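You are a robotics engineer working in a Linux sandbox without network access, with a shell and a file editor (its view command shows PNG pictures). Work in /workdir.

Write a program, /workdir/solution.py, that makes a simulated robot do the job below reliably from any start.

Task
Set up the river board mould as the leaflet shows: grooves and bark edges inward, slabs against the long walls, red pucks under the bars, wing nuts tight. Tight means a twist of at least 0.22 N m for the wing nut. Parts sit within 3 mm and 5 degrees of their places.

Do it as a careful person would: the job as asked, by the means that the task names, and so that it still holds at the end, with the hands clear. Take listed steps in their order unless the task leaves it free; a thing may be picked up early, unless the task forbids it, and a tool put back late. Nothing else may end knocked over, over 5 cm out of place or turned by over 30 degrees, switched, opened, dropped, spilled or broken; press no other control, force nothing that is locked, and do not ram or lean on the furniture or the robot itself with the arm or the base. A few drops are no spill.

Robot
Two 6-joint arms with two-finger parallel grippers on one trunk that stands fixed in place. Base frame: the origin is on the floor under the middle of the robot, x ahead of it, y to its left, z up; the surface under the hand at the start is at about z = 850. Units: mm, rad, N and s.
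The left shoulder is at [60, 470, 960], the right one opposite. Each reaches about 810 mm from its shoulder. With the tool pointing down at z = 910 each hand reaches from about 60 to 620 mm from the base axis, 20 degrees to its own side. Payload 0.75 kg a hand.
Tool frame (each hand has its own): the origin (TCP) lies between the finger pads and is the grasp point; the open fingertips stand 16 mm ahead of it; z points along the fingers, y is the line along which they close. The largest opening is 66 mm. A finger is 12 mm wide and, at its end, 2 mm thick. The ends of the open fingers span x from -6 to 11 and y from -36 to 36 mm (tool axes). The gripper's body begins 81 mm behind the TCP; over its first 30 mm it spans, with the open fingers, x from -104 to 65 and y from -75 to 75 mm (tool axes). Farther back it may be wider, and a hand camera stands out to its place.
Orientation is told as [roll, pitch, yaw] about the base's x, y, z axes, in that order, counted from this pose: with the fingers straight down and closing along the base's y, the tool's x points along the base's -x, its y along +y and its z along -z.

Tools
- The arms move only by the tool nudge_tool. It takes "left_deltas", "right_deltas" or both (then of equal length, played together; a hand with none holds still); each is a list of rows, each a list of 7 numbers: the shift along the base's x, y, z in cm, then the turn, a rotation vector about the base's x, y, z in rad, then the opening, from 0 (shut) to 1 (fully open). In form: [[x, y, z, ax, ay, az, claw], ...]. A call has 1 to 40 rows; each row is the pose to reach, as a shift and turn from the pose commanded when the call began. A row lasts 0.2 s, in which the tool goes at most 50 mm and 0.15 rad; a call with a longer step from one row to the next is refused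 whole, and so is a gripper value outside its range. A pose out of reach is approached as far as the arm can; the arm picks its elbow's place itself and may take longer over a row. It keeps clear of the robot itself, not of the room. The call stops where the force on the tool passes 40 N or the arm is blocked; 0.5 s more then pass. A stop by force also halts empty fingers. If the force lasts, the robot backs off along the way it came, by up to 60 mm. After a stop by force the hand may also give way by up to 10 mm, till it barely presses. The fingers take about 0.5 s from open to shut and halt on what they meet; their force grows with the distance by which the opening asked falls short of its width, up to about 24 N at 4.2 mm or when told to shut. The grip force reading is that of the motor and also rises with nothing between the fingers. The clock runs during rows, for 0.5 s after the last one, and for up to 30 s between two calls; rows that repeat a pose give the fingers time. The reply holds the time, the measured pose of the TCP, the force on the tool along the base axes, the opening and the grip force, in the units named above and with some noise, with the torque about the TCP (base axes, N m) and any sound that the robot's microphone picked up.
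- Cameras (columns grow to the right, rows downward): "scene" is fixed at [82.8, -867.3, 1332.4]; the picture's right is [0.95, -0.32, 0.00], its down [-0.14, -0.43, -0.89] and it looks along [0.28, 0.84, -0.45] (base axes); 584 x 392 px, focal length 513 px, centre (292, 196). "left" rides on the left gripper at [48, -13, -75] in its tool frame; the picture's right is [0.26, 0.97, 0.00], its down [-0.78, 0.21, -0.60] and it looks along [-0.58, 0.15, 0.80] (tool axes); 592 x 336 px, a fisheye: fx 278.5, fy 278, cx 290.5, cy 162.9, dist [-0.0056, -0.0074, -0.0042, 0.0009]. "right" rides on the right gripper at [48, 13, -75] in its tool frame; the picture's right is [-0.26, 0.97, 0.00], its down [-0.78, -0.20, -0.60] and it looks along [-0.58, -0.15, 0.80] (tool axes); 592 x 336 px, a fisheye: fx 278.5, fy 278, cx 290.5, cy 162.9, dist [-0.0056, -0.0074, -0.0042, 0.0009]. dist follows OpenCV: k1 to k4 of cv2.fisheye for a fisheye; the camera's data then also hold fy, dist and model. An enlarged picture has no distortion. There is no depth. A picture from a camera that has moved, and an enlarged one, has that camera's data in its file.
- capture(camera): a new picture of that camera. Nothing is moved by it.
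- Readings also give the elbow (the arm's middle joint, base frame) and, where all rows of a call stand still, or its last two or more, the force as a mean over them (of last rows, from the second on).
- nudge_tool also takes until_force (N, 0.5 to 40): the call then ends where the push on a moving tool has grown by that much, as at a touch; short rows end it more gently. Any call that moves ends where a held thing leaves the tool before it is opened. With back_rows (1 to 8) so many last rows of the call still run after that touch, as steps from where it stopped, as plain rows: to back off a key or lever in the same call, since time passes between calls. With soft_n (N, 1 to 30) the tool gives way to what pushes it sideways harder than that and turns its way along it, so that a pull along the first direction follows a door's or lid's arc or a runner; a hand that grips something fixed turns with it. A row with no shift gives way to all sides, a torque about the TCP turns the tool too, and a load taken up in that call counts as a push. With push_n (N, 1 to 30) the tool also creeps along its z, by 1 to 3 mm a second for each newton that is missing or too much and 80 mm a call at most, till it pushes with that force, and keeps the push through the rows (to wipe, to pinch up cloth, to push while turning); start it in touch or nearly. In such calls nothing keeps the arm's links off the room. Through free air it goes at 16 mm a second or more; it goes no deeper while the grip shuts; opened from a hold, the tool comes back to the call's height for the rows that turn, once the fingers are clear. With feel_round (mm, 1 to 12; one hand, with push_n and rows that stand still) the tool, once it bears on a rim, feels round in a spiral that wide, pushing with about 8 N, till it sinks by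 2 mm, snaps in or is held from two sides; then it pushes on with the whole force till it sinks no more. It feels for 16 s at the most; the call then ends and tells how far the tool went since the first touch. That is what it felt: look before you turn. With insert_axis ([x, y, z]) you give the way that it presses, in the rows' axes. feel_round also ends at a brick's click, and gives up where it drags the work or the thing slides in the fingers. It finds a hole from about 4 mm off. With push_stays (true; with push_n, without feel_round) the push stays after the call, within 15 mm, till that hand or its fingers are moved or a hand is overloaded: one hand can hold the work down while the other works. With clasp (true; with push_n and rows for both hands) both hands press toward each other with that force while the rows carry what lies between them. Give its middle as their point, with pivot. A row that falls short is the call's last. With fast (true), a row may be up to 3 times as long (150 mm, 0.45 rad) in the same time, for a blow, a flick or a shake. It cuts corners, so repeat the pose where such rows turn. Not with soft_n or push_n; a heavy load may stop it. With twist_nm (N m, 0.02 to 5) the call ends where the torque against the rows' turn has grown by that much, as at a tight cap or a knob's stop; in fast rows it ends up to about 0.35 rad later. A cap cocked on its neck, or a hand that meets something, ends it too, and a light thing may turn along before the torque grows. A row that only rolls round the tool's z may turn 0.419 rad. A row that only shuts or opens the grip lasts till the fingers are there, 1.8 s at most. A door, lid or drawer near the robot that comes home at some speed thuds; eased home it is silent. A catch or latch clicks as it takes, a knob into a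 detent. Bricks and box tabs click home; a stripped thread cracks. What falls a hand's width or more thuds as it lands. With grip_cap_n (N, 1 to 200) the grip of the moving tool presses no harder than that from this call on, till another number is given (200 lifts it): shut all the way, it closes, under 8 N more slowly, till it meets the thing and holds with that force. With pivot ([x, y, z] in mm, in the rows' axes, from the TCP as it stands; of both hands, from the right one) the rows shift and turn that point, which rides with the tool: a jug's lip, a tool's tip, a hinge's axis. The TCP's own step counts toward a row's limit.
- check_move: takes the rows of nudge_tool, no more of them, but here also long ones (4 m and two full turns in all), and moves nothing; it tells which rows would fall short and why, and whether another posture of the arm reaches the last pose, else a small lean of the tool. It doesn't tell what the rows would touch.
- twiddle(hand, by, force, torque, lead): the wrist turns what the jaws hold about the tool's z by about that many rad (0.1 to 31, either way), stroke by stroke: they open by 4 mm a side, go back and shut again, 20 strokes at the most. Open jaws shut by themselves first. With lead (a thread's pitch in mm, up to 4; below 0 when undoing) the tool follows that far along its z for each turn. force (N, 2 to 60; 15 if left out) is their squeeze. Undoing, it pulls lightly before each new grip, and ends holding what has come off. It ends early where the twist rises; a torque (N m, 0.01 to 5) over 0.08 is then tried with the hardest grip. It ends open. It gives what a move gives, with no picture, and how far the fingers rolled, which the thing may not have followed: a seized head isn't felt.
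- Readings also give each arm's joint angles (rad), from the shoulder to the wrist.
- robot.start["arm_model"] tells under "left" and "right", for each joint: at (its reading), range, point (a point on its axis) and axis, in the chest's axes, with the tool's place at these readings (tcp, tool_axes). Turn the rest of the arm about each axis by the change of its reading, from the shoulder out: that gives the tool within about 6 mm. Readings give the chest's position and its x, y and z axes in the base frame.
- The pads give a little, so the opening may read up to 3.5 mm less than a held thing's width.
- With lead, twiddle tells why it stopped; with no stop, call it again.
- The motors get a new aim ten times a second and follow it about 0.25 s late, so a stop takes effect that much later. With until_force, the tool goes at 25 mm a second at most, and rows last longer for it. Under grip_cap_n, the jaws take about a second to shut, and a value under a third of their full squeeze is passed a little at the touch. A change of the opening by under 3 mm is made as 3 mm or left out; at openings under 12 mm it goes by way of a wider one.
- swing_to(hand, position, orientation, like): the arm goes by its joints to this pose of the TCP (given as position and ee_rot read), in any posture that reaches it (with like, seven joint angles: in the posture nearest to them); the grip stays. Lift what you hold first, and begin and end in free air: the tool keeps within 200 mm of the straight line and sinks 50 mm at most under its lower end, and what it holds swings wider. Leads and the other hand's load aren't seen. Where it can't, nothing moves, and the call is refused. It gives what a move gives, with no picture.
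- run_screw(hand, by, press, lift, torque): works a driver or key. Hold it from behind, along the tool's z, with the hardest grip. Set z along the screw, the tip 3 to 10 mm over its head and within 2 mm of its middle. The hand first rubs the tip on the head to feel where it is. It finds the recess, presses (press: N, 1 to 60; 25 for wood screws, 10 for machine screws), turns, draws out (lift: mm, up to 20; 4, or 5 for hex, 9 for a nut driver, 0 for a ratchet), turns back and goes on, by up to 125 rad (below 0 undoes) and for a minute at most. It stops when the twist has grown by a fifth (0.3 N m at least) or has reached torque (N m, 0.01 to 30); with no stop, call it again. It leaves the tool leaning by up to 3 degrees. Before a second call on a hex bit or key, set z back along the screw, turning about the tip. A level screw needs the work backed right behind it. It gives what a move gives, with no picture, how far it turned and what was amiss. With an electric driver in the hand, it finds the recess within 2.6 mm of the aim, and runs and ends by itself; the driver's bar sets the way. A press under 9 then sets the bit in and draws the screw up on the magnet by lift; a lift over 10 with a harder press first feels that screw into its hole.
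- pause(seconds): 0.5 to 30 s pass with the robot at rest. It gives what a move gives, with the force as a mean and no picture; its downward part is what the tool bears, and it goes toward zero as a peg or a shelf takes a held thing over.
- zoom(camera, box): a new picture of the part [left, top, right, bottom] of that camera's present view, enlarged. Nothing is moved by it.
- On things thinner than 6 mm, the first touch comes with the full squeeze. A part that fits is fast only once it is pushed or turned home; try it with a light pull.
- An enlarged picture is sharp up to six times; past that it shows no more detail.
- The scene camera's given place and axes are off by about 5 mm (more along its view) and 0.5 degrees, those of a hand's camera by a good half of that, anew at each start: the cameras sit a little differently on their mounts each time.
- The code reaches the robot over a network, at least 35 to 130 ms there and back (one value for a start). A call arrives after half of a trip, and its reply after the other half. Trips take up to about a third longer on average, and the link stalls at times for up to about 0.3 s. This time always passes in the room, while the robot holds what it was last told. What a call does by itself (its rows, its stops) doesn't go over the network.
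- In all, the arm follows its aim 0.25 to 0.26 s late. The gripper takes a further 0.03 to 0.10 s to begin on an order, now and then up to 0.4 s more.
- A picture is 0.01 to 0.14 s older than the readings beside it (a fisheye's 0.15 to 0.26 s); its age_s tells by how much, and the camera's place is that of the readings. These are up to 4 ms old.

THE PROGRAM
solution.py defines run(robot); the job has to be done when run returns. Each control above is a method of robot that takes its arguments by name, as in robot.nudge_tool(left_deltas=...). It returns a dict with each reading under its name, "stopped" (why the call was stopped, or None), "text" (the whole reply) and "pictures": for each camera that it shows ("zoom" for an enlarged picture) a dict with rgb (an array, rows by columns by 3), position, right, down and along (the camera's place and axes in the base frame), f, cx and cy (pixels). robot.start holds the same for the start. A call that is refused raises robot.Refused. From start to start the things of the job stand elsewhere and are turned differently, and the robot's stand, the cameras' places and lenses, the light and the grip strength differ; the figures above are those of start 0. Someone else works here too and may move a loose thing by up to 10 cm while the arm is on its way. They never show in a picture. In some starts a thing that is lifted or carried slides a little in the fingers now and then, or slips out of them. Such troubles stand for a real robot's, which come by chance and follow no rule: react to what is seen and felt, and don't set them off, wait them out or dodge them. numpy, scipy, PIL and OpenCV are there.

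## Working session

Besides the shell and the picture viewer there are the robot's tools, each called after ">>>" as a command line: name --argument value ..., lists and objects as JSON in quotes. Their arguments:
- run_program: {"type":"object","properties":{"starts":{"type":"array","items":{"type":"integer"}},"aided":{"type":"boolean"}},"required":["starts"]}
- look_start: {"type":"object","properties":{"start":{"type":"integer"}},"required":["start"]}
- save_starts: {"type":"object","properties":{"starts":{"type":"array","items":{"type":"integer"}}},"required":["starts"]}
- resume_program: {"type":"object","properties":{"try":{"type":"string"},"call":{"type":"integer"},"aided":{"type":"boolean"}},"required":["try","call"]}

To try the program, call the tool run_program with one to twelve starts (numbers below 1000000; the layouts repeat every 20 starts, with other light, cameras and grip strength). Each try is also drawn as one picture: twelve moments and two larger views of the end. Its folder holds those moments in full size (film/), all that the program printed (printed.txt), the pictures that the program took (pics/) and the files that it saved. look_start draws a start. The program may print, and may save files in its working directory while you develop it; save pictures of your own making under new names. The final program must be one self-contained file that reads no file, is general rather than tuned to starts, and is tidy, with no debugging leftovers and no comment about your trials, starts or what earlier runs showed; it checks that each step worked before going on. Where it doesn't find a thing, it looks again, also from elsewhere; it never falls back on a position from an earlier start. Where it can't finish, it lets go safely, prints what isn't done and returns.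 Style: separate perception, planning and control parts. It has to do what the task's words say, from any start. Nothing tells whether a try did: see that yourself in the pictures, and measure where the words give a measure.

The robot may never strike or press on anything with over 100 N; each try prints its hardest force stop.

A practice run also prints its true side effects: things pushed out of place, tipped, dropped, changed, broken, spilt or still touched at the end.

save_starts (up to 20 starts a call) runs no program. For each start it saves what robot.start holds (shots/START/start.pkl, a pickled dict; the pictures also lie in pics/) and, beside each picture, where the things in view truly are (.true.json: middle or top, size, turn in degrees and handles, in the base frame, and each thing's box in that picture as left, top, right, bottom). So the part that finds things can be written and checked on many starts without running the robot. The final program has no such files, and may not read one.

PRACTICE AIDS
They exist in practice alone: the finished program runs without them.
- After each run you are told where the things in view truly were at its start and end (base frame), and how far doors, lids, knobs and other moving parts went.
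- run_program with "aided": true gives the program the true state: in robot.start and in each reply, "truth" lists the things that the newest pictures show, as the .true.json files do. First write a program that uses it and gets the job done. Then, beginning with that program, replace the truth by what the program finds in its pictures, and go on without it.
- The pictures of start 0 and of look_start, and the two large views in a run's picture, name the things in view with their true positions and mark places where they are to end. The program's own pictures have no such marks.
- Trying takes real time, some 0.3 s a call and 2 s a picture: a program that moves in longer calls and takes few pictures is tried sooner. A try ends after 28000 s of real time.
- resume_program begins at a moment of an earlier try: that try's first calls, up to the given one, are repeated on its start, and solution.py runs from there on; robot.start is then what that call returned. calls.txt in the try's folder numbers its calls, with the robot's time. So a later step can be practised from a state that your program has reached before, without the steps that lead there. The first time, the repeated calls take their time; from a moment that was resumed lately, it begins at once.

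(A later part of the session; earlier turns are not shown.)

```bash
cd /workdir; cat src/g_search.py src/h_space.py
```

```text
from f_scene import *
# ======================================================================================
# Perception 3: finding parts without knowing where they lie
# ======================================================================================


def board_colour(shots):
    """The middling colour of the wood that fills most of the pictures."""
    pixels = np.vstack([shot.image[::6, ::6].reshape(-1, 3) for shot in shots])
    wooden = (warmth(pixels) > 0.14) & (redness(pixels) < 0.15) & (pixels[:, 0] > 90)
    return np.median(pixels[wooden], 0) if wooden.sum() > 50 else np.array([185.0, 155, 110])


def colour_match(look, rgb, wood):
    """How well colours suit a material, from 0 to 1, in light that gives the board the colour wood."""
    warm, red, bright = warmth(rgb) - warmth(wood), redness(rgb) - redness(wood), rgb.mean(-1) / wood.mean()
    grey = ramp(-warm, 0.06, 0.13)
    return {DARK: grey * ramp(-bright, -0.8, -0.6),
            WHITE: grey * ramp(bright, 0.6, 0.9),
            METAL: grey * ramp(bright, 0.2, 0.35),
            RED: ramp(red, 0.18, 0.3),
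            WALNUT: ramp(-bright, -0.8, -0.65) * ramp(red, 0.01, 0.06) * ramp(-red, -0.3, -0.2),
            ASH: ramp(bright, 0.7, 0.9) * (1 - grey)}[look]


class Overhead:
    """Shots redrawn as seen from straight above at one height: their edges and how well their colour suits a look."""

    DIRECTIONS = 12

    def __init__(self, shots, z, region, margin, cell, look, covers=()):
        self.low, self.cell, self.z = region[:, :2].min(0) - margin, cell, z
        xs, ys = np.meshgrid(*(np.arange(a, b, cell) for a, b in zip(self.low, region.max(0)[:2] + margin)))
        outline = cv2.convexHull(np.rint((region[:, :2] - self.low) / cell).astype(np.int32))
        self.within = cv2.fillConvexPoly(np.zeros(xs.shape, np.float32), outline, 1)
        points = np.dstack([xs, ys, np.full(xs.shape, z)])
        self.seen, sums = np.zeros(xs.shape), np.zeros((*xs.shape, 3))
        for shot in shots:
            seen = shot.shows(points)
            if not seen.any():
                continue
            sparse = points[::3, ::3]
            hidden = shot.hidden(sparse.reshape(-1, 3), covers).reshape(sparse.shape[:2]).astype(np.uint8)
            seen &= cv2.dilate(hidden, np.ones((3, 3))).repeat(3, 0).repeat(3, 1)[:len(xs), :xs.shape[1]] == 0
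            rgb = shot.colours(shot.project(points)[0])
            dx, dy = (cv2.Sobel(np.sqrt(rgb + 10), -1, *order, scale=1 / 4) for order in ((1, 0), (0, 1)))
            energy = (dx * dx + dy * dy).sum(-1) + 0.6
            weight = seen * ((shot.eye[2] - z) / np.linalg.norm(points - shot.eye, axis=-1)) ** 6
            sums += weight[..., None] * np.dstack([(dx * dx - dy * dy).sum(-1) / energy, 2 * (dx * dy).sum(-1) / energy,
                                                   colour_match(look, rgb, board_colour([shot]))])
            self.seen += weight
        means = (sums / (self.seen[..., None] + 0.01)).astype(np.float32)
        unseen = (0.01 / (self.seen + 0.01)).astype(np.float32)
        doubled = 2 * np.pi * np.arange(self.DIRECTIONS) / self.DIRECTIONS
        self.edges = [np.maximum(means[..., 0] * np.cos(a) + means[..., 1] * np.sin(a), 0).astype(np.float32) + 0.25 * unseen
                      for a in doubled]
        self.colour = means[..., 2] + 0.4 * unseen

    def soften(self, tolerance):
        """Let edges count that lie up to tolerance beside their place."""
        size = 2 * round(tolerance / self.cell) + 1
        self.edges = [cv2.blur(cv2.dilate(layer, np.ones((size, size))), (size, size)) for layer in self.edges]
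        return self

    def spots(self, most, apart):
        """Places of the right colour with edges in all directions."""
        def blurred(layer):
            return cv2.GaussianBlur(layer.astype(np.float32) * (self.seen > 0.02), (0, 0), 7 / self.cell)

        score = np.min([blurred(layer) for layer in self.edges], 0) * (0.1 + blurred(self.colour)) * self.within
        found = []
        for _ in range(most):
            y, x = np.unravel_index(score.argmax(), score.shape)
            found.append(np.array([*(self.low + np.array([x, y]) * self.cell), self.z]))
            cv2.circle(score, (int(x), int(y)), round(apart / self.cell), 0, -1)
        return found

    def sweep(self, templates, most, apart):
        """The best places of templates. Each is a pose at x = y = 0, the points and normals of its
        outline, and points inside. Returns scores and poses, with the best first."""
        pad = int(max(np.abs(t[1]).max() for t in templates) / self.cell) + 2
        *edges, colour = (np.pad(layer, pad) for layer in (*self.edges, self.colour))
        rows, columns = self.colour.shape

        def mean(layers, points):
            total = np.zeros((rows, columns), np.float32)
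            for layer, (x, y) in zip(layers, np.rint(points / self.cell).astype(int) + pad):
                total += layer[y:y + rows, x:x + columns]
            return total / len(points)

        best, which = np.zeros((rows, columns), np.float32), np.zeros((rows, columns), int)
        for index, (_, outline, normals, inside) in enumerate(templates):
            bins = np.rint(np.arctan2(normals[:, 1], normals[:, 0]) / np.pi * self.DIRECTIONS).astype(int)
            score = mean([edges[b % self.DIRECTIONS] for b in bins], outline) * mean(itertools.repeat(colour), inside)
            which[score > best] = index
            best = np.maximum(best, score)
        best *= self.within
        found = []
        for _ in range(most):
            y, x = np.unravel_index(best.argmax(), best.shape)
            found.append((float(best[y, x]), shifted(templates[which[y, x]][0], [*(self.low + np.array([x, y]) * self.cell), 0])))
            cv2.circle(best, (int(x), int(y)), round(apart / self.cell), 0, -1)
        return found


def spread_out(points, count):
    """Indices of some points that lie far from each other."""
    chosen, distance = [0], np.linalg.norm(points - points[0], axis=1)
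    while len(chosen) < min(count, len(points)):
        chosen.append(int(distance.argmax()))
        distance = np.minimum(distance, np.linalg.norm(points - points[chosen[-1]], axis=1))
    return chosen


def top_templates(shape, rest, yaws):
    """Templates of the top face of a shape that rests at the pose rest."""
    height = np.sort(apply(rest, shape.samples[:, :3])[:, 2])[-len(shape.samples) // 4]
    seen = shape.seen_from(apply(inv(rest), [0, 0, 1e5]))
    points, normals = apply(rest, seen[:, :3]), seen[:, 6:9] @ rest[:3, :3].T
    top = np.abs(points[:, 2] - height) < 1
    points, normals = points[top], normals[top]
    some = spread_out(np.c_[points[:, :2] / np.ptp(points[:, :2], axis=0) ** 0.5, normals[:, :2]], 56)
    low, high = points.min(0), points.max(0)
    grid = np.array([[x, y, height - 1] for x in np.linspace(low[0], high[0], 12)[1:-1]
                     for y in np.linspace(low[1], high[1], 12)[1:-1]])
    grid = grid[np.min([solid.distance(apply(inv(rest), grid)) for solid in shape.solids], 0) < -0.5]
    grid = grid[spread_out(grid, 20)]
    turns = [pose(R=rot_z(yaw)) for yaw in yaws]
    return height, [(turn @ rest, *(apply(turn, p)[:, :2] for p in (points[some], normals[some], grid))) for turn in turns]


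def best_shots(shots, point, count):
    """The shots that see a point from nearest and steepest."""
    seeing = [s for s in shots if s.shows(point, 25) and not s.hidden(point[None])[0]]
    return sorted(seeing, key=lambda s: norm(s.eye - point) ** 3 / s.focal / (s.eye[2] - point[2]) ** 2)[:count]


def evenly_supported(fit, body):
    """The share of a body's edges that the pictures bear out, with a say for the short ones too."""
    hits, directions = [], []
    for edges in fit.edges:
        mine = edges.owner == edges.bodies.index(body)
        hits.append(np.minimum(edges.matched(edges.linearised([])[0], 1.5)[1][mine] / 0.5, 1))
        directions.append(np.abs(edges.tangents[mine]) @ (np.ptp(body.shape.corners, axis=0) > 100))
    if sum(map(len, hits)) < 12:
        return 0.0
    hits, lengthwise = np.concatenate(hits), np.concatenate(directions) > 0.7
    return float(np.mean([hits[group].mean() for group in (lengthwise, ~lengthwise) if group.any()]))


def tried(kind, T, shots, others, tilt):
    """A guess of a part's pose, settled on the shots that see it best, and how well they bear it out."""
    body = Body(kind.name, kind.shape, T)
    centre = apply(T, kind.shape.centre)
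    covariance = lever(centre, body.at) @ spread([2.5, 2.5, 0.7 + min(tilt, 4) / 2], [tilt, tilt, 150 / kind.shape.radius + 1]) \
        @ lever(centre, body.at).T
    fit = Fit(best_shots(shots, centre, 4), [body], [body], covariance, others, 3.5 if kind is NUT else 5.0).hunt(300).settle()
    if tilt < 1:
        body.T = pose([*body.at[:2], T[2, 3]], rot_z(heading(body.T[:3, 0])))
    return evenly_supported(fit, body), body


def flat_guesses(kind, shots, region, levels, covers, most):
    """Poses in which a part with a flat top may lie on one of the levels, with a rough score."""
    cell = 2.5 if kind.shape.radius > 50 else 1.5
    count = int(kind.period * kind.shape.radius / (1.8 * cell)) + 1
    found = []
    for R, z in itertools.product(kind.rests, levels):
        height, templates = top_templates(kind.shape, kind.resting(R, z), np.arange(count) * kind.period / count)
        found += Overhead(shots, height, region, kind.shape.radius * 0.6, cell, kind.look, covers).soften(cell).sweep(templates, most, 15)
    return sorted(found, key=lambda item: -item[0])[:most + len(levels)]


def sighted_template(shape, rest, eye, z):
    """The template of a shape at the pose rest, as the eye sees it against the level z."""
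    def cast(points):
        return (eye + (points - eye) * (z - eye[2]) / (points[:, 2:] - eye[2]))[:, :2]

    local_eye = apply(inv(rest), eye)
    seen = shape.seen_from(local_eye, rest[2, :3])[::2]
    seen = seen[~np.any([solid.hides(local_eye, seen[:, :3], -0.4) for solid in shape.solids], 0)]
    points, ahead, inside = (cast(apply(rest, seen[:, :3] + step)) for step in (0, seen[:, 3:6], -1.5 * unit(seen[:, 6:9])))
    return rest, points, unit((ahead - points)[:, ::-1] * [1, -1]), inside[::3]


def nut_guesses(kind, shots, region, levels, covers, most):
    """Poses in which a wing nut may stand or lie: grey spots with edges in all directions are tried."""
    found = []
    for z in levels:
        overhead = Overhead(shots, z + 10, region, 20, 1.5, kind.look, covers)
        for spot in overhead.spots(most, 22):
            for shot in best_shots(shots, spot, 1):
                eye = shot.eye - [*spot[:2], 0]
                near = Overhead([shot], spot[2], circle(24, 8, spot[:2]), 25, 1.0, kind.look).soften(1.0)
                for R in kind.rests:
                    yaws = np.arange(0, np.pi if R is UPRIGHT else 2 * np.pi, 10 * DEG)
                    found += near.sweep([sighted_template(kind.shape, kind.resting(rot_z(yaw) @ R, z), eye, spot[2])
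                                         for yaw in yaws], 2, 14)
    found.sort(key=lambda item: -item[0])
    return [(score, T) for i, (score, T) in enumerate(found)
            if all(norm(step_between(T, other)[:3]) > 4 for _, other in found[:i])][:2 * most]


def seek(kind, shots, region, levels, others, count):
    """Up to count parts of a kind that the shots show within a region, apart from the other bodies."""
    guesses = (nut_guesses if kind is NUT else flat_guesses)(kind, shots, region, levels, others if kind is NUT else [], count + 3)
    results = []
    for score, T in guesses:
        if all(clearance(Body(kind.name, kind.shape, T), other, 0) > -6 for other in others):
            tilt = 4 if kind is END or T[2, 2] < 0.5 else 0.5
            results.append((score, *tried(kind, T, shots, others, tilt)))
    found = []
    for score, support, body in sorted(results, key=lambda result: -result[1] * result[0] ** 0.5):
        ok = len(found) < count and support > 0.55 and all(clearance(body, other, 0) > -3 for other in [*others, *found])
        trace('   seek', kind.name, '*' if ok else ' ', round(score, 2), round(support, 2), apply(body.T, kind.shape.centre).round(0), round(heading(body.T[:3, 0]) / DEG), round(angle_between(body.T[:3, 2], EZ) / DEG))
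        if ok:
            found.append(body)
    return found


def find_plate(shots):
    """The mould's frame, roughly, with its y pointing away from the robot."""
    rest = pose((0, 0, TABLE_Z + BOARD_THICKNESS + PLATE_HEIGHT))
    height, templates = top_templates(BASE_PLATE.shape, rest, np.arange(-180, 0, 4) * DEG)
    return Overhead(shots, height, rectangle(400, 440) + [420, 0], 170, 5, DARK).soften(8).sweep(templates, 1, 60)[0]


def learn(scene, shot, parts=None, fingers=False, wide=True, least=0.45):
    """Update the scene from a shot, if the fit is borne out. Returns the fit, or None."""
    fit = scene.fit(shot, parts, fingers, wide)
    support, count = fit.support()
    trace('   learn', shot.hand.name, round(support, 2), count, (fit.strayed()[:6] * [1, 1, 1, 57, 57, 57]).round(1))
    if support < least or count < 25:
        return None
    scene.accept(fit)
    return fit


def resting_spread(part):
    """How far off a part that was just found may be: most are known to lie flat on the board."""
    centre = apply(part.T, part.shape.centre)
    loose = part.kind is END or part.T[2, 2] < 0.5
    covariance = spread([4, 4, 3 if loose else 0.15], [4 if loose else 0.05] * 2 + [200 / part.shape.radius])
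    return lever(centre, part.at) @ covariance @ lever(centre, part.at).T
from g_search import *
# ======================================================================================
# Planning 1: free space, reach, routes and places to look from
# ======================================================================================

BOARD_TOP, TABLE_TOP = -PLATE_HEIGHT, -PLATE_HEIGHT - BOARD_THICKNESS
FURNITURE = solid_shape(box_corners(*BOARD, (TABLE_TOP, BOARD_TOP)))
KEEP_OUT = solid_shape(np.vstack([box_corners((-200, 300), (256, 520), (TABLE_TOP,)), box_corners((-200, 300), (405, 520), (300,))]),
                       box_corners((610, 800), (-150, 400), (TABLE_TOP, 150)), box_corners((-950, -770), (-150, 400), (TABLE_TOP, 150)))


class Relief:
    """The height of the table and all that stands on it, on a grid."""

    CELL, LOW, SIZE = 1.5, np.array([90.0, -850.0]), (480, 1200)

    def __init__(self, mould, bodies):
        self.heights = np.full(self.SIZE, mould[2, 3] + TABLE_TOP, np.float32)
        self.grown = {0: self.heights}
        for shape, T in [(FURNITURE, mould), (KEEP_OUT, mould), *((body.shape, body.T) for body in bodies)]:
            for solid in shape.solids:
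                self._draw(solid, T)

    def _cells(self, points):
        return np.array([np.clip((points[..., i] - self.LOW[i]) / self.CELL + 0.5, 0, self.SIZE[i] - 1).astype(np.int32) for i in (0, 1)])

    def _draw(self, solid, T):
        corners = apply(T, solid.corners)
        low, high = self._cells(corners.min(0)), self._cells(corners.max(0)) + 1
        xs, ys = ((np.arange(a, b) * self.CELL + start).astype(np.float32) for a, b, start in zip(low, high, self.LOW))
        xs, normals = xs[:, None], solid.normals @ T[:3, :3].T
        inside = functools.reduce(np.logical_and, (a * xs + c < 0.3 - b * ys for a, b, c in ConvexHull(corners[:, :2]).equations.tolist()))
        tops = ((d - a * xs - b * ys) / c for a, b, c, d in np.c_[normals, solid.offsets + normals @ T[:3, 3]].tolist() if c > 0.2)
        window = self.heights[low[0]:high[0], low[1]:high[1]]
        np.maximum(window, functools.reduce(np.minimum, tops), out=window, where=inside)

    def at(self, points, margin=0):
        """The greatest height within margin of each point."""
        if margin not in self.grown:
            size = 2 * round(margin / self.CELL) + 1
            self.grown[margin] = cv2.dilate(self.heights, cv2.getStructuringElement(cv2.MORPH_ELLIPSE, (size, size)))
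        return self.grown[margin][tuple(self._cells(points))]

    def rise(self, points, margin):
        """How far each cloud of points has to rise to be over all that lies within margin of it."""
        return (self.at(points, margin) - points[..., 2]).max(-1)


@functools.lru_cache(maxsize=None)
def gripper_clouds(opening):
    """Points on the fingers, and on the rest of the gripper."""
    solids = [*gripper_shape(opening).solids, Solid(CAMERA_BODY)]
    fingers = np.vstack([solid.surface_points(6.0) for solid in solids[0:3:2]])
    rest = np.vstack([solid.surface_points(14.0) for solid in [solids[1], *solids[3:]]])
    return thinned(fingers, 2.0), thinned(rest[rest[:, 2] > -170], 7.0)


def tool_cloud(hand, opening=None):
    """Points on the gripper and on what it holds, in the tool's frame."""
    held = [apply(hand.part.grip, hand.part.shape.cloud)] if hand.part else []
    return np.vstack([*gripper_clouds(round(max(hand.opening if opening is None else opening, 0))), *held])


def strain(chain, angles):
    """A cost of postures that grows towards the arm's limits, and is infinite at them."""
    room = np.minimum(angles - chain.limits[0], chain.limits[1] - angles)
    cost = (np.maximum(1 - room / [0.3, 0.3, 0.45, 0.3, 0.3, 0.4], 0) ** 2 * [1, 1, 3, 1, 1, 1]).sum(-1)
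    return np.where((room > [0.03, 0.03, 0.08, 0.03, 0.03, 0.1]).all(-1), cost, np.inf)


def raised_angles(hand, angles, heights):
    """Joint angles that hold the tool so much higher, and nearer to the shoulder where it is out of reach."""
    chain = hand.chain
    T = lifted(chain.forward(angles), heights)
    wrist = chain.wrist(T)
    reach = np.maximum(np.linalg.norm(chain.wrist(chain.forward(angles)), axis=-1), sum(chain.lengths[1:3]) - 10)
    share = np.sqrt(np.maximum(reach ** 2 - wrist[..., 2] ** 2, 1)) / np.linalg.norm(wrist[..., :2], axis=-1)
    raised = chain.inverse(shifted(T, wrist * [1, 1, 0] * (np.minimum(share, 1)[..., None] - 1)))
    return np.clip(angles + wrap(raised - angles), *chain.limits)


def arched(heights):
    """The lowest arch that lies over a row of heights."""
    stations = np.arange(len(heights))
    points = np.vstack([np.c_[stations, heights], [[0, -1], [stations[-1], -1]]])
    corners = np.sort(ConvexHull(points).vertices)[:-2]
    return np.interp(stations, corners, heights[corners])


def route(hand, relief, goal, cloud, margin=18, gap=22):
    """A path of joint angles to the goal that arches over everything on the way."""
    direct = np.linspace(hand.angles, goal, int(np.abs(goal - hand.angles) @ [35, 35, 25, 12, 12, 9]) + 3)
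    heights = np.zeros(len(direct))
    for _ in range(3):
        rise = relief.rise(apply(hand.tool_at(raised_angles(hand, direct, heights)), cloud), margin)
        heights = arched(np.clip(heights + rise + gap, heights, 250))
    return [*raised_angles(hand, direct, heights), goal]


def viewpoints(hand, target, distance, yaw=None):
    """Joint angles from which the camera sees the target clear of the fingers, the best first.
    Steep views are preferred, and the tool's yaw is to be near the given one."""
    radial = heading(target - hand.chain.shoulder)
    turns, leans = np.meshgrid(np.arange(-165, 166, 15) * DEG, np.arange(-20, 61, 5) * DEG)
    turns, leans = turns.ravel(), leans.ravel()
    R = rot_z(radial) @ axis_turns(1, -leans) @ axis_turns(2, turns) @ TOOL_DOWN
    sight = R @ hand.mount[:3, :3] @ unit([0, -0.3, 1])
    angles = hand.chain.inverse(pose(target - sight * distance - R @ hand.mount[:3, 3], R))
    wanted = radial + wrap(-hand.angles[5]) if yaw is None else yaw
    cost = 4 * np.arccos(-sight[:, 2]) ** 2 + strain(hand.chain, angles) \
        + np.abs(wrap(radial + turns - wanted)) * (0.3 if yaw is None else 3)
    return [angles[i] for i in np.argsort(cost) if np.isfinite(cost[i])]
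```

```bash
cd /workdir; cat src/i_plan.py src/j_motion.py
```

```text
from h_space import *
# ======================================================================================
# Planning 2: where each part belongs, and the grasps and stopovers that take it there
# ======================================================================================

FLIPPED, ON_END = rot(EX * np.pi), rot(EY * np.pi / 2)
SLAB_Y = STUD_Y - LONG_WALL[1] / 2 - SLAB_BACK
SLAB_GAP = 23.0
BAR_TOP = LONG_WALL[2] + BAR[2]
NUT_START = STUD_TOP - 9.0


def alike(kind, T, period=None):
    """The poses in which a part looks the same as at T."""
    turns = [rot_z(yaw) for yaw in np.arange(0, 2 * np.pi - 0.01, period or kind.period or 15 * DEG)]
    if kind in (END, CLAMP):
        turns += [R @ FLIPPED for R in turns]
    return T[..., None, :, :] @ np.array([turned(np.eye(4), R, kind.shape.centre * EZ) for R in turns])


class Place:
    """Where a part belongs in the mould's frame. It is set down at the offset from there, straight
    down from the height entry."""

    def __init__(self, kind, position, yaw, entry, offset=(0, 0, 0)):
        self.kind, self.T, self.entry, self.offset = kind, pose(position, rot_z(yaw)), entry, np.array(offset, float)

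    def poses(self, mould):
        """All poses that the part may be set down in."""
        return alike(self.kind, mould @ shifted(self.T, self.offset), 15 * DEG if self.kind is NUT else None)


def leaflet():
    """The places to fill, step by step."""
    sides, corners = (-1, 1), list(itertools.product((-1, 1), (1, -1)))
    return [[Place(LONG, (0, y * STUD_Y, 0), np.pi * (y > 0), STUD_TOP) for y in sides],
            [Place(END, (x * (GROOVE[0] + GROOVE[1]) / 2, 0, 0), np.pi / 2, LONG_WALL[2]) for x in sides],
            [Place(kind, (0, y * SLAB_Y, 0), np.pi * (y > 0), END_WALL[2], (0, -y * SLAB_GAP, 0))
             for kind, y in ((WALNUT_SLAB, -1), (ASH_SLAB, 1))],
            [Place(PUCK, (x * STUD_X, y * PUCK_Y, SLAB_HEIGHT), 0, 10) for x, y in corners],
            [Place(CLAMP, (x * STUD_X, 0, LONG_WALL[2]), np.pi / 2, STUD_TOP - LONG_WALL[2]) for x in sides],
            [Place(WASHER, (x * STUD_X, y * STUD_Y, BAR_TOP), 0, STUD_TOP - BAR_TOP) for x, y in corners],
            [Place(NUT, (x * STUD_X, y * STUD_Y, BAR_TOP + WASHER_HEIGHT), 0, STUD_TOP - NUT_START,
                   (0, 0, NUT_START - BAR_TOP - WASHER_HEIGHT)) for x, y in corners]]


def pinches(kind):
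    """The ways to pinch a part: the point between the pads, the line along which they close, the
    width there, and how far the fingertips reach past the point."""
    if kind is LONG:
        return [((x, 0, 28), EY, LONG_WALL[1], 8) for x in range(-60, 61, 15)]
    if kind is END:
        return [((x, 0, 20), axis, width, 4) for x in (-55, -25, 0, 25, 55) for axis, width in ((EY, END_WALL[1]), (EZ, END_WALL[2]))]
    if kind in (ASH_SLAB, WALNUT_SLAB):
        widths = ASH_WIDTHS if kind is ASH_SLAB else WALNUT_WIDTHS
        xs = np.linspace(-SLAB_LENGTH / 2, SLAB_LENGTH / 2, len(widths))
        return [((xs[i], widths[i] / 2 - SLAB_BACK, 17), EY, widths[i], 5) for i in range(5, len(widths) - 5)
                if abs(widths[i + 1] - widths[i - 1]) < 3]
    if kind is CLAMP:
        return [((x, 0, 8), EY, BAR[1], 4) for x in range(0, 46, 15)]
    if kind is NUT:
        return [((0, 0, 6.5), EY, 2 * HUB_RADIUS, 3.5), ((0, 0, 16), EX, 2 * WING[2][0], 4)]
    radius, height = (PUCK_RADIUS, PUCK_HEIGHT) if kind is PUCK else (WASHER_RADIUS, WASHER_HEIGHT)
    return [((0, 0, height / 2), EY, 2 * radius, 3.5)]


@functools.lru_cache(maxsize=None)
class Grasps:
    """The tool's poses in a part's frame, with the point and width pinched and a cost for the twist in the grip."""

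    def __init__(self, kind):
        rows = []
        leans = range(-180, 180, 15) if kind is END else range(-60, 61, 5) if kind is NUT else range(-40, 41, 5)
        for (point, closing, width, sink), side, lean in itertools.product(pinches(kind), (1, -1) if kind.period == 2 * np.pi or kind is CLAMP else (1,), leans):
            z = rot(closing * lean * DEG) @ (-EY if closing[2] else -EZ)
            R = np.c_[np.cross(side * closing, z), side * closing, z]
            T = pose(point - R @ (TIP - [0.3, 0, sink]), R)
            body = apply(T, gripper_clouds(round(width))[1])
            if min(solid.distance(body).min() for solid in kind.shape.solids) > 4:
                rows.append((T, point, width, 2 * (kind.mass * point[0] / 16) ** 2 + (point[0] / 100) ** 2 + 3 * (kind is NUT and width > 20)))
        self.poses, self.points, self.widths, self.costs = map(np.array, zip(*rows))


def lean_cost(tool_z, tool_x):
    """Steep tools and steep views from the camera are preferred."""
    lean, sight = (np.arccos(np.clip(-v[..., 2], -1, 1)) for v in (tool_z, 0.9 * tool_z - 0.436 * tool_x))
    return np.where(lean < 62 * DEG, 2 * lean ** 2 + sight ** 2, np.inf)


def fitting(relief, kind, tools, openings):
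    """How well open grippers fit in among the things: a cost, and how far each has to rise to clear the support."""
    costs, lifts = np.zeros(len(tools)), np.zeros(len(tools))
    openings = np.minimum(np.rint(openings), FULL_OPENING)
    for opening in np.unique(openings):
        some = openings == opening
        fingers, body = (apply(tools[some], cloud) for cloud in gripper_clouds(opening))
        lift = np.maximum(relief.rise(fingers, 1.5) + (0 if kind is WASHER else 2), 0)
        tight = 0.5 * (relief.rise(fingers, 3) > lift + 1) + 0.4 * (relief.rise(fingers, 6) > lift + 1) \
            + 1.0 * (relief.rise(body, 12) + 12 > lift)
        costs[some] = np.where((lift < 6) & (relief.rise(body, 6) + 5 < lift), tight + 0.05 * lift, np.inf)
        lifts[some] = lift
    return costs, lifts


def tool_costs(hand, relief, kind, tools, entry, openings):
    """What it costs a hand to come straight down from the height entry to each of the poses, and the rises."""
    costs, lifts = lean_cost(tools[:, :3, 2], tools[:, :3, 0]), np.zeros(len(tools))
    costs[np.linalg.norm(hand.chain.wrist(tools), axis=1) > sum(hand.chain.lengths[1:3]) + 15] = np.inf
    some = np.isfinite(costs)
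    if some.any():
        costs[some] += np.maximum(*(strain(hand.chain, hand.angles_for(lifted(tools[some], height))) for height in (0, entry)))
        some = np.isfinite(costs)
        tight, lifts[some] = fitting(relief, kind, tools[some], openings[some])
        costs[some] += tight
    return costs, lifts


class Options:
    """What each hand's grasps cost on a part, with the tool's poses and openings. Of the part's
    poses, the skews about its length and the gaps beside it, the best one counts."""

    def __init__(self, hands, relief, kind, poses, entry, gaps, skews=(0,)):
        grasps, tried = Grasps(kind), []
        count = len(grasps.costs)
        for skew, (rank, gap) in itertools.product(skews, enumerate(gaps)):
            tools = (poses[:, None] @ turned(grasps.poses, rot(EX * skew), grasps.points.mean(0))).reshape(-1, 4, 4)
            openings = np.tile(np.minimum(grasps.widths + 2 * gap + 45 * abs(skew), FULL_OPENING), len(poses))
            extra = np.where(np.abs(poses[:, 2, :3] @ grasps.poses[:, :3, 1].T) < 0.15, grasps.costs, np.inf).ravel() \
                + 10 * skew ** 2 + 0.3 * bool(skew) + 0.6 * rank
            tried.append((tools, openings, extra))
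        tools, openings, extra = map(np.concatenate, zip(*tried))
        some, rows = np.isfinite(extra), []
        for hand in hands:
            costs, lifts = extra.copy(), np.zeros(len(extra))
            more, lifts[some] = tool_costs(hand, relief, kind, tools[some], entry, openings[some])
            costs[some] += more
            best = costs.reshape(-1, count).argmin(0) * count + np.arange(count)
            rows.append((costs[best], lifted(tools[best], lifts[best]), openings[best], poses[best // count % len(poses)]))
        self.costs, self.tools, self.openings, self.poses = map(np.concatenate, zip(*rows))


def least_costs(hands, kind, poses):
    """Lower bounds of the costs of all grasps, for each of many sets of poses."""
    grasps = Grasps(kind)
    xs, ys, zs = (np.einsum('paij,gj->pagi', poses[..., :3, :3], grasps.poses[:, :3, i]).astype(np.float32) for i in range(3))
    costs, bounds = np.where(np.abs(ys[..., 2]) < 0.15, grasps.costs + lean_cost(zs, xs), np.inf), []
    for hand in hands:
        wrists = apply(poses, apply(grasps.poses, [0, 0, -hand.chain.lengths[5]])) - hand.chain.shoulder
        spare = sum(hand.chain.lengths[1:3]) - np.linalg.norm(wrists, axis=-1)
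        bounds.append((costs + np.where(spare > 3, 2 * np.maximum(1 - spare / 35, 0) ** 2, np.inf)).min(1))
    return np.hstack(bounds)


def stopovers(mould, part, relief, support):
    """Poses in which a part can be put down for a while, on the board or on what is already in place."""
    kind = part.kind
    rests = [UPRIGHT] + [ON_END] * bool(kind is END and abs(part.T[2, 1]) > 0.7)
    spots = box_corners((-330, -230, -110, -40, 0, 40, 110, 230, 280, 330), (-85, -47, 0, 47), (0,))
    grid = box_corners(np.linspace(-1, 1, 41 if kind.shape.radius > 50 else 9), np.linspace(-1, 1, 9), (0,))
    frames = (mould @ pose(spots[:, None], axis_turns(2, np.arange(0, kind.period + 0.01 - 15 * DEG * bool(kind.period), 15 * DEG)))).reshape(-1, 4, 4)
    corners = (grid[:, None, :2] * box_corners((-1, 1), (-1, 1), (0,))[:, :2]).min(-1) > (0.45 if kind.shape.radius > 50 else 0.9)
    found = []
    for R in rests:
        footprints = apply(frames, grid * (np.ptp(kind.shape.corners @ R.T, axis=0) / 2 + (5 if R is UPRIGHT else 18)))
        borne = support.at(footprints) > relief.at(footprints, 6).max(1)[:, None] - 0.9
        steady = (borne[..., None] & corners).any(1).all(1)
        found += [lifted(frame @ kind.resting(R, 0), np.median(support.at(points)[bears]) - frame[2, 3])
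                  for frame, points, bears in zip(frames[steady], footprints[steady], borne[steady])]
    return np.array(found).reshape(-1, 4, 4)


class Move:
    """One hand picks a part up and puts it down in a place, or else at a stopover."""

    def __init__(self, part, hands, start, choice, place, stopover, cost):
        grasps = Grasps(part.kind)
        h, g = divmod(choice, len(grasps.costs))
        self.part, self.hand, self.place, self.stopover, self.cost = part, hands[h], place, stopover, cost
        self.opening, self.width = start.openings[choice], grasps.widths[g]
        self.grasp = inv(part.T) @ start.tools[choice]
        labels = inv(part.T) @ start.poses[choice]
        self.point, self.closing = apply(labels, grasps.points[g]), labels[:3, :3] @ grasps.poses[g, :3, 1]


class Planner:
    """Finds the first move of the cheapest way, by at most two stopovers, from a part's pose to one of the places."""

    STOPOVER = 5.0

    def __init__(self, scene, plate, kind, places):
        self.scene, self.mould, self.kind, self.hands, self.places = scene, plate.T, kind, scene.hands, places
        self.fixed = [plate] + [p for p in scene.parts if p.place]
        self.parts = [p for p in scene.parts if p.kind is kind and not p.place]
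        relief = Relief(self.mould, [p for p in scene.parts if p not in self.parts])
        self.ends = np.array([self._end_costs(relief, place) for place in places])

    def _end_costs(self, relief, place):
        costs = Options(self.hands, relief, self.kind, place.poses(self.mould), place.entry + 8, (3,)).costs
        if self.kind is NUT:
            grasps = Grasps(NUT)
            costs += np.tile(np.where(grasps.widths < 20, 8 * np.arccos(-grasps.poses[:, 2, 2]) ** 2, np.inf), len(self.hands))
        return costs

    def _start(self, relief, part):
        skews = np.arange(-24, 25, 8) * DEG if self.kind is LONG and part.T[2, 2] > 0.9 else (0,)
        return Options(self.hands, relief, self.kind, alike(self.kind, part.T), 25, (7, 4), skews)

    def _direct(self, part, start):
        totals = self.ends + start.costs
        place, choice = np.unravel_index(totals.argmin(), totals.shape)
        return Move(part, self.hands, start, choice, self.places[place], None, totals.min())

    def _by_stopover(self, part, start, limit):
        """The best move to a stopover, if the whole way costs less than the limit. Stopovers are
        rated by lower bounds, and checked in full only when they are on the best way."""
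        relief = Relief(self.mould, [p for p in self.scene.parts if p is not part])
        poses = alike(self.kind, stopovers(self.mould, part, relief, Relief(self.mould, self.fixed)))
        costs, checked, last = least_costs(self.hands, self.kind, poses), np.zeros(len(poses), bool), self.ends.min(0)
        while len(poses):
            one = (costs + last).min(1) + self.STOPOVER
            onward = costs + one[:, None]
            two = (costs + onward.min(0)).min(1) + self.STOPOVER
            totals = (costs + start.costs).min(1) + np.minimum(one, two)
            first = totals.argmin()
            if totals[first] >= limit:
                break
            needed = [first] + [(onward + costs[first]).min(1).argmin()] * bool(two[first] < one[first])
            if checked[needed].all():
                return Move(part, self.hands, start, (costs[first] + start.costs).argmin(), None, poses[first, 0], totals[first])
            for i in needed:
                if not checked[i]:
                    exact = Options(self.hands, relief, self.kind, poses[i], 25, (7,)).costs
                    costs[i], checked[i] = np.maximum(exact - 0.5, costs[i]), True
        return None

    def next_move(self):
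        """The move to make next, or None if no part can be brought to a place."""
        relief, starts, best = Relief(self.mould, self.scene.parts), {}, None
        for part in sorted(self.parts, key=lambda part: norm(part.at - self.mould[:3, 3])):
            starts[part] = self._start(relief, part)
            move = self._direct(part, starts[part])
            best = move if best is None or move.cost < best.cost else best
            if best.cost < self.ends.min() + 1.5:
                break
        for part, start in sorted(starts.items(), key=lambda item: item[1].costs.min()):
            if start.costs.min() + self.ends.min() + self.STOPOVER + 2 < best.cost:
                best = self._by_stopover(part, start, best.cost - 1) or best
        return best if best and np.isfinite(best.cost) else None


def best_release(hand, relief, poses, entry):
    """Of the poses for the held part, the one that suits the hand best, and its cost."""
    tools = poses @ inv(hand.part.grip)
    costs = tool_costs(hand, relief, hand.part.kind, tools, entry, np.full(len(tools), hand.opening + 5))[0]
    return poses[costs.argmin()], costs.min()
from i_plan import *
# ======================================================================================
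# Control 1: moving one arm and taking its pictures
# ======================================================================================

DEAD_BAND = np.array([3.0, 17.0, 4.0, 3.0, 6.0, 3.0]) * 1e-3
SLACK = np.array([0.6, 1.0, 1.0, 1.5, 1.5, 2.0]) * 1e-3
STIFFNESS = np.array([80.0, 80.0, 80.0, 10.0, 10.0, 10.0])
MOST_ROWS = 40


def paced(chain, path, speed):
    """Rows of joint angles along a path, easing in and out. Speed is the share of a row's limit."""
    poses = chain.forward(path)
    turns = Rotation.from_matrix(poses[1:, :3, :3] @ np.swapaxes(poses[:-1, :3, :3], 1, 2)).magnitude()
    lengths = np.maximum(np.linalg.norm(np.diff(poses[:, :3, 3], axis=0), axis=1) / 50, turns / 0.15)
    travelled = np.r_[0, np.cumsum(lengths + 1e-6)]
    for count in itertools.count(1):
        pace = np.minimum(np.minimum(np.arange(count), np.arange(count)[::-1]) + 1, 3)
        if pace.max() / pace.sum() * travelled[-1] <= speed:
            stations = np.cumsum(pace) / pace.sum() * travelled[-1]
            return np.array([np.interp(stations, travelled, column) for column in path.T]).T


class Arm:
    """The joints rest anywhere within a dead band round their command, so the command leads
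    each joint by the band on the side that it is to move to. It also makes up for a load that it bears."""

    def __init__(self, robot, scene, hand):
        self.robot, self.scene, self.hand, self.chain = robot, scene, hand, hand.chain
        self.command, self.bias, self.side = hand.angles.copy(), np.zeros(6), np.zeros(6)
        self.aim, self.doubt, self.claw, self.bearing = hand.angles, 0.01 ** 2, 1.0, False
        self.reply, self.parked = robot.start, False

    def take(self, reply):
        self.reply = reply
        for hand in self.scene.hands:
            hand.read(reply)
        self.scene.follow_hands()
        return reply['stopped']

    def send(self, commands, **options):
        """Play commanded joint angles as rows. Returns why the robot stopped, or None."""
        self.parked = False
        for first in range(0, len(commands), MOST_ROWS):
            rows, origin = commands[first:first + MOST_ROWS], self.chain.forward(self.command)
            deltas = [[*(step_between(origin, T) * np.repeat([0.1, 1], 3)).tolist(), float(self.claw)]
                      for T in self.chain.forward(np.array(rows))]
            if self.take(self.robot.nudge_tool(**{self.hand.name + '_deltas': deltas}, **options)):
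                self.command, self.aim = self.hand.angles + self.bias, self.hand.angles
                return self.reply['stopped']
            self.command = rows[-1]
            record(self)
        return None

    def follow(self, rows, free=True, hold=1, **options):
        """Lead the joints through rows of wanted angles. A free move teaches the arm its bias and
        ends in the middle of the dead band, where nothing creeps. Other moves go on from the last aim."""
        rows = np.array(rows)
        turning = start = self.hand.angles if free else self.aim
        offsets, leads = self.bias - self.hand.load_torques(rows) / STIFFNESS * self.bearing, []
        for row in rows:
            moving = np.abs(row - turning) > SLACK
            self.side, turning = np.where(moving, np.sign(row - turning), self.side), np.where(moving, row, turning)
            leads.append(DEAD_BAND * self.side)
        commands = list(rows + offsets + leads)
        if self.send(commands + commands[-1:] * hold + [commands[-1] - 0.8 * leads[-1]] * free, **options):
            return self.reply['stopped']
        self.aim = rows[-1]
        if free:
            self.doubt += (0.012 * norm(rows[-1] - start)) ** 2 + 0.001 ** 2
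            gain = self.doubt / (self.doubt + 0.003 ** 2)
            learned = gain * (rows[-1] - self.hand.angles)
            self.bias, self.doubt = self.bias + learned, self.doubt * (1 - gain)
            self.aim, self.side = rows[-1] - learned + 0.2 * leads[-1], np.zeros(6)
        return None

    def glide(self, path, speed=0.7, **options):
        """Go along a path of joint angles."""
        path = [self.hand.angles if options.get('free', True) else self.aim, *path]
        dense = np.vstack([np.linspace(a, b, int(norm(b - a) / 0.05) + 2)[:-1] for a, b in zip(path, path[1:])] + path[-1:])
        return self.follow(paced(self.chain, dense, speed), **options)

    def line(self, T, speed=0.2, **options):
        """Take the tool straight to T."""
        start = self.hand.tool if options.get('free', True) else self.hand.tool_at(self.aim)
        step = step_between(start, T)
        shares = np.linspace(0, 1, int(norm(step * np.repeat([1, 150], 3)) / 15) + 2)[1:, None]
        return self.glide(self.reachable(stepped(start, shares * step)), speed, **options)

    def reachable(self, T):
        """Joint angles for tool poses, kept within the joints' ranges."""
        return np.clip(self.hand.angles + wrap(self.hand.angles_for(T) - self.hand.angles), *self.chain.limits)

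    def rise(self, height, speed=0.2, **options):
        return self.glide(raised_angles(self.hand, np.tile(self.hand.angles, (4, 1)), np.linspace(0, height, 5)[1:]), speed, **options)

    def misses(self, T, points):
        """How far points of the tool are from where they would be with the tool at T."""
        return apply(T, points) - apply(self.hand.tool, points)

    def home_in(self, T, tolerance, points=TIP[None], height=1.5, tries=6):
        """Correct until points of the tool are over their places at the pose T. Returns how far off they stay."""
        for attempt in range(tries + 1):
            misses, turn = self.misses(T, points), norm(step_between(self.hand.tool, T)[3:])
            trace('      home', attempt, misses.ravel(), round(turn / DEG, 1))
            off, slack = np.linalg.norm(misses[:, :2], axis=1).max(), 1 + attempt / tries / 2
            if attempt == tries or (off < tolerance * slack and np.abs(misses[:, 2]).max() < height * slack and turn < 1.2 * DEG * slack):
                return off
            self.follow([self.reachable(T)])

    def set_opening(self, opening, **options):
        self.claw = np.clip(opening / FULL_OPENING, 0, 1)
        return self.send([self.command] * 2, **options)

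    def shoot_wide(self):
        return Shot(self.hand, self.robot.zoom(camera=self.hand.name, box=[100, 0, 492, 220])['pictures']['zoom'])

    def shoot(self, points, least=130):
        """An enlarged picture that shows these points, at least so many pixels to each side."""
        lens, local = self.hand.lens, apply(inv(self.hand.tool @ self.hand.mount), np.atleast_2d(points))
        off_axis = np.arctan2(np.linalg.norm(local[:, :2], axis=1), local[:, 2])
        size = np.array(lens['rgb'].shape[1::-1])
        pixels = np.clip(unit(local[:, :2]) * off_axis[:, None] * lens['f'] + [lens['cx'], lens['cy']],
                         [size[0] * 0.15, 0], [size[0] * 0.85, size[1]])
        middle = (pixels.min(0) + pixels.max(0)) / 2
        half = np.maximum(np.ptp(pixels, axis=0) / 2 + 10, least)
        box = np.r_[np.maximum(middle - half, 0), np.minimum(middle + half, size)]
        reply = self.robot.zoom(camera=self.hand.name, box=box.tolist())
        return Shot(self.hand, reply['pictures']['zoom'])

    @property
    def parking(self):
        return self.chain.inverse(pose(self.chain.shoulder * [1, 1.02, 1] + [200, 0, 140], TOOL_DOWN))

    def park(self):
        self.glide([self.parking])
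        self.parked = True
```

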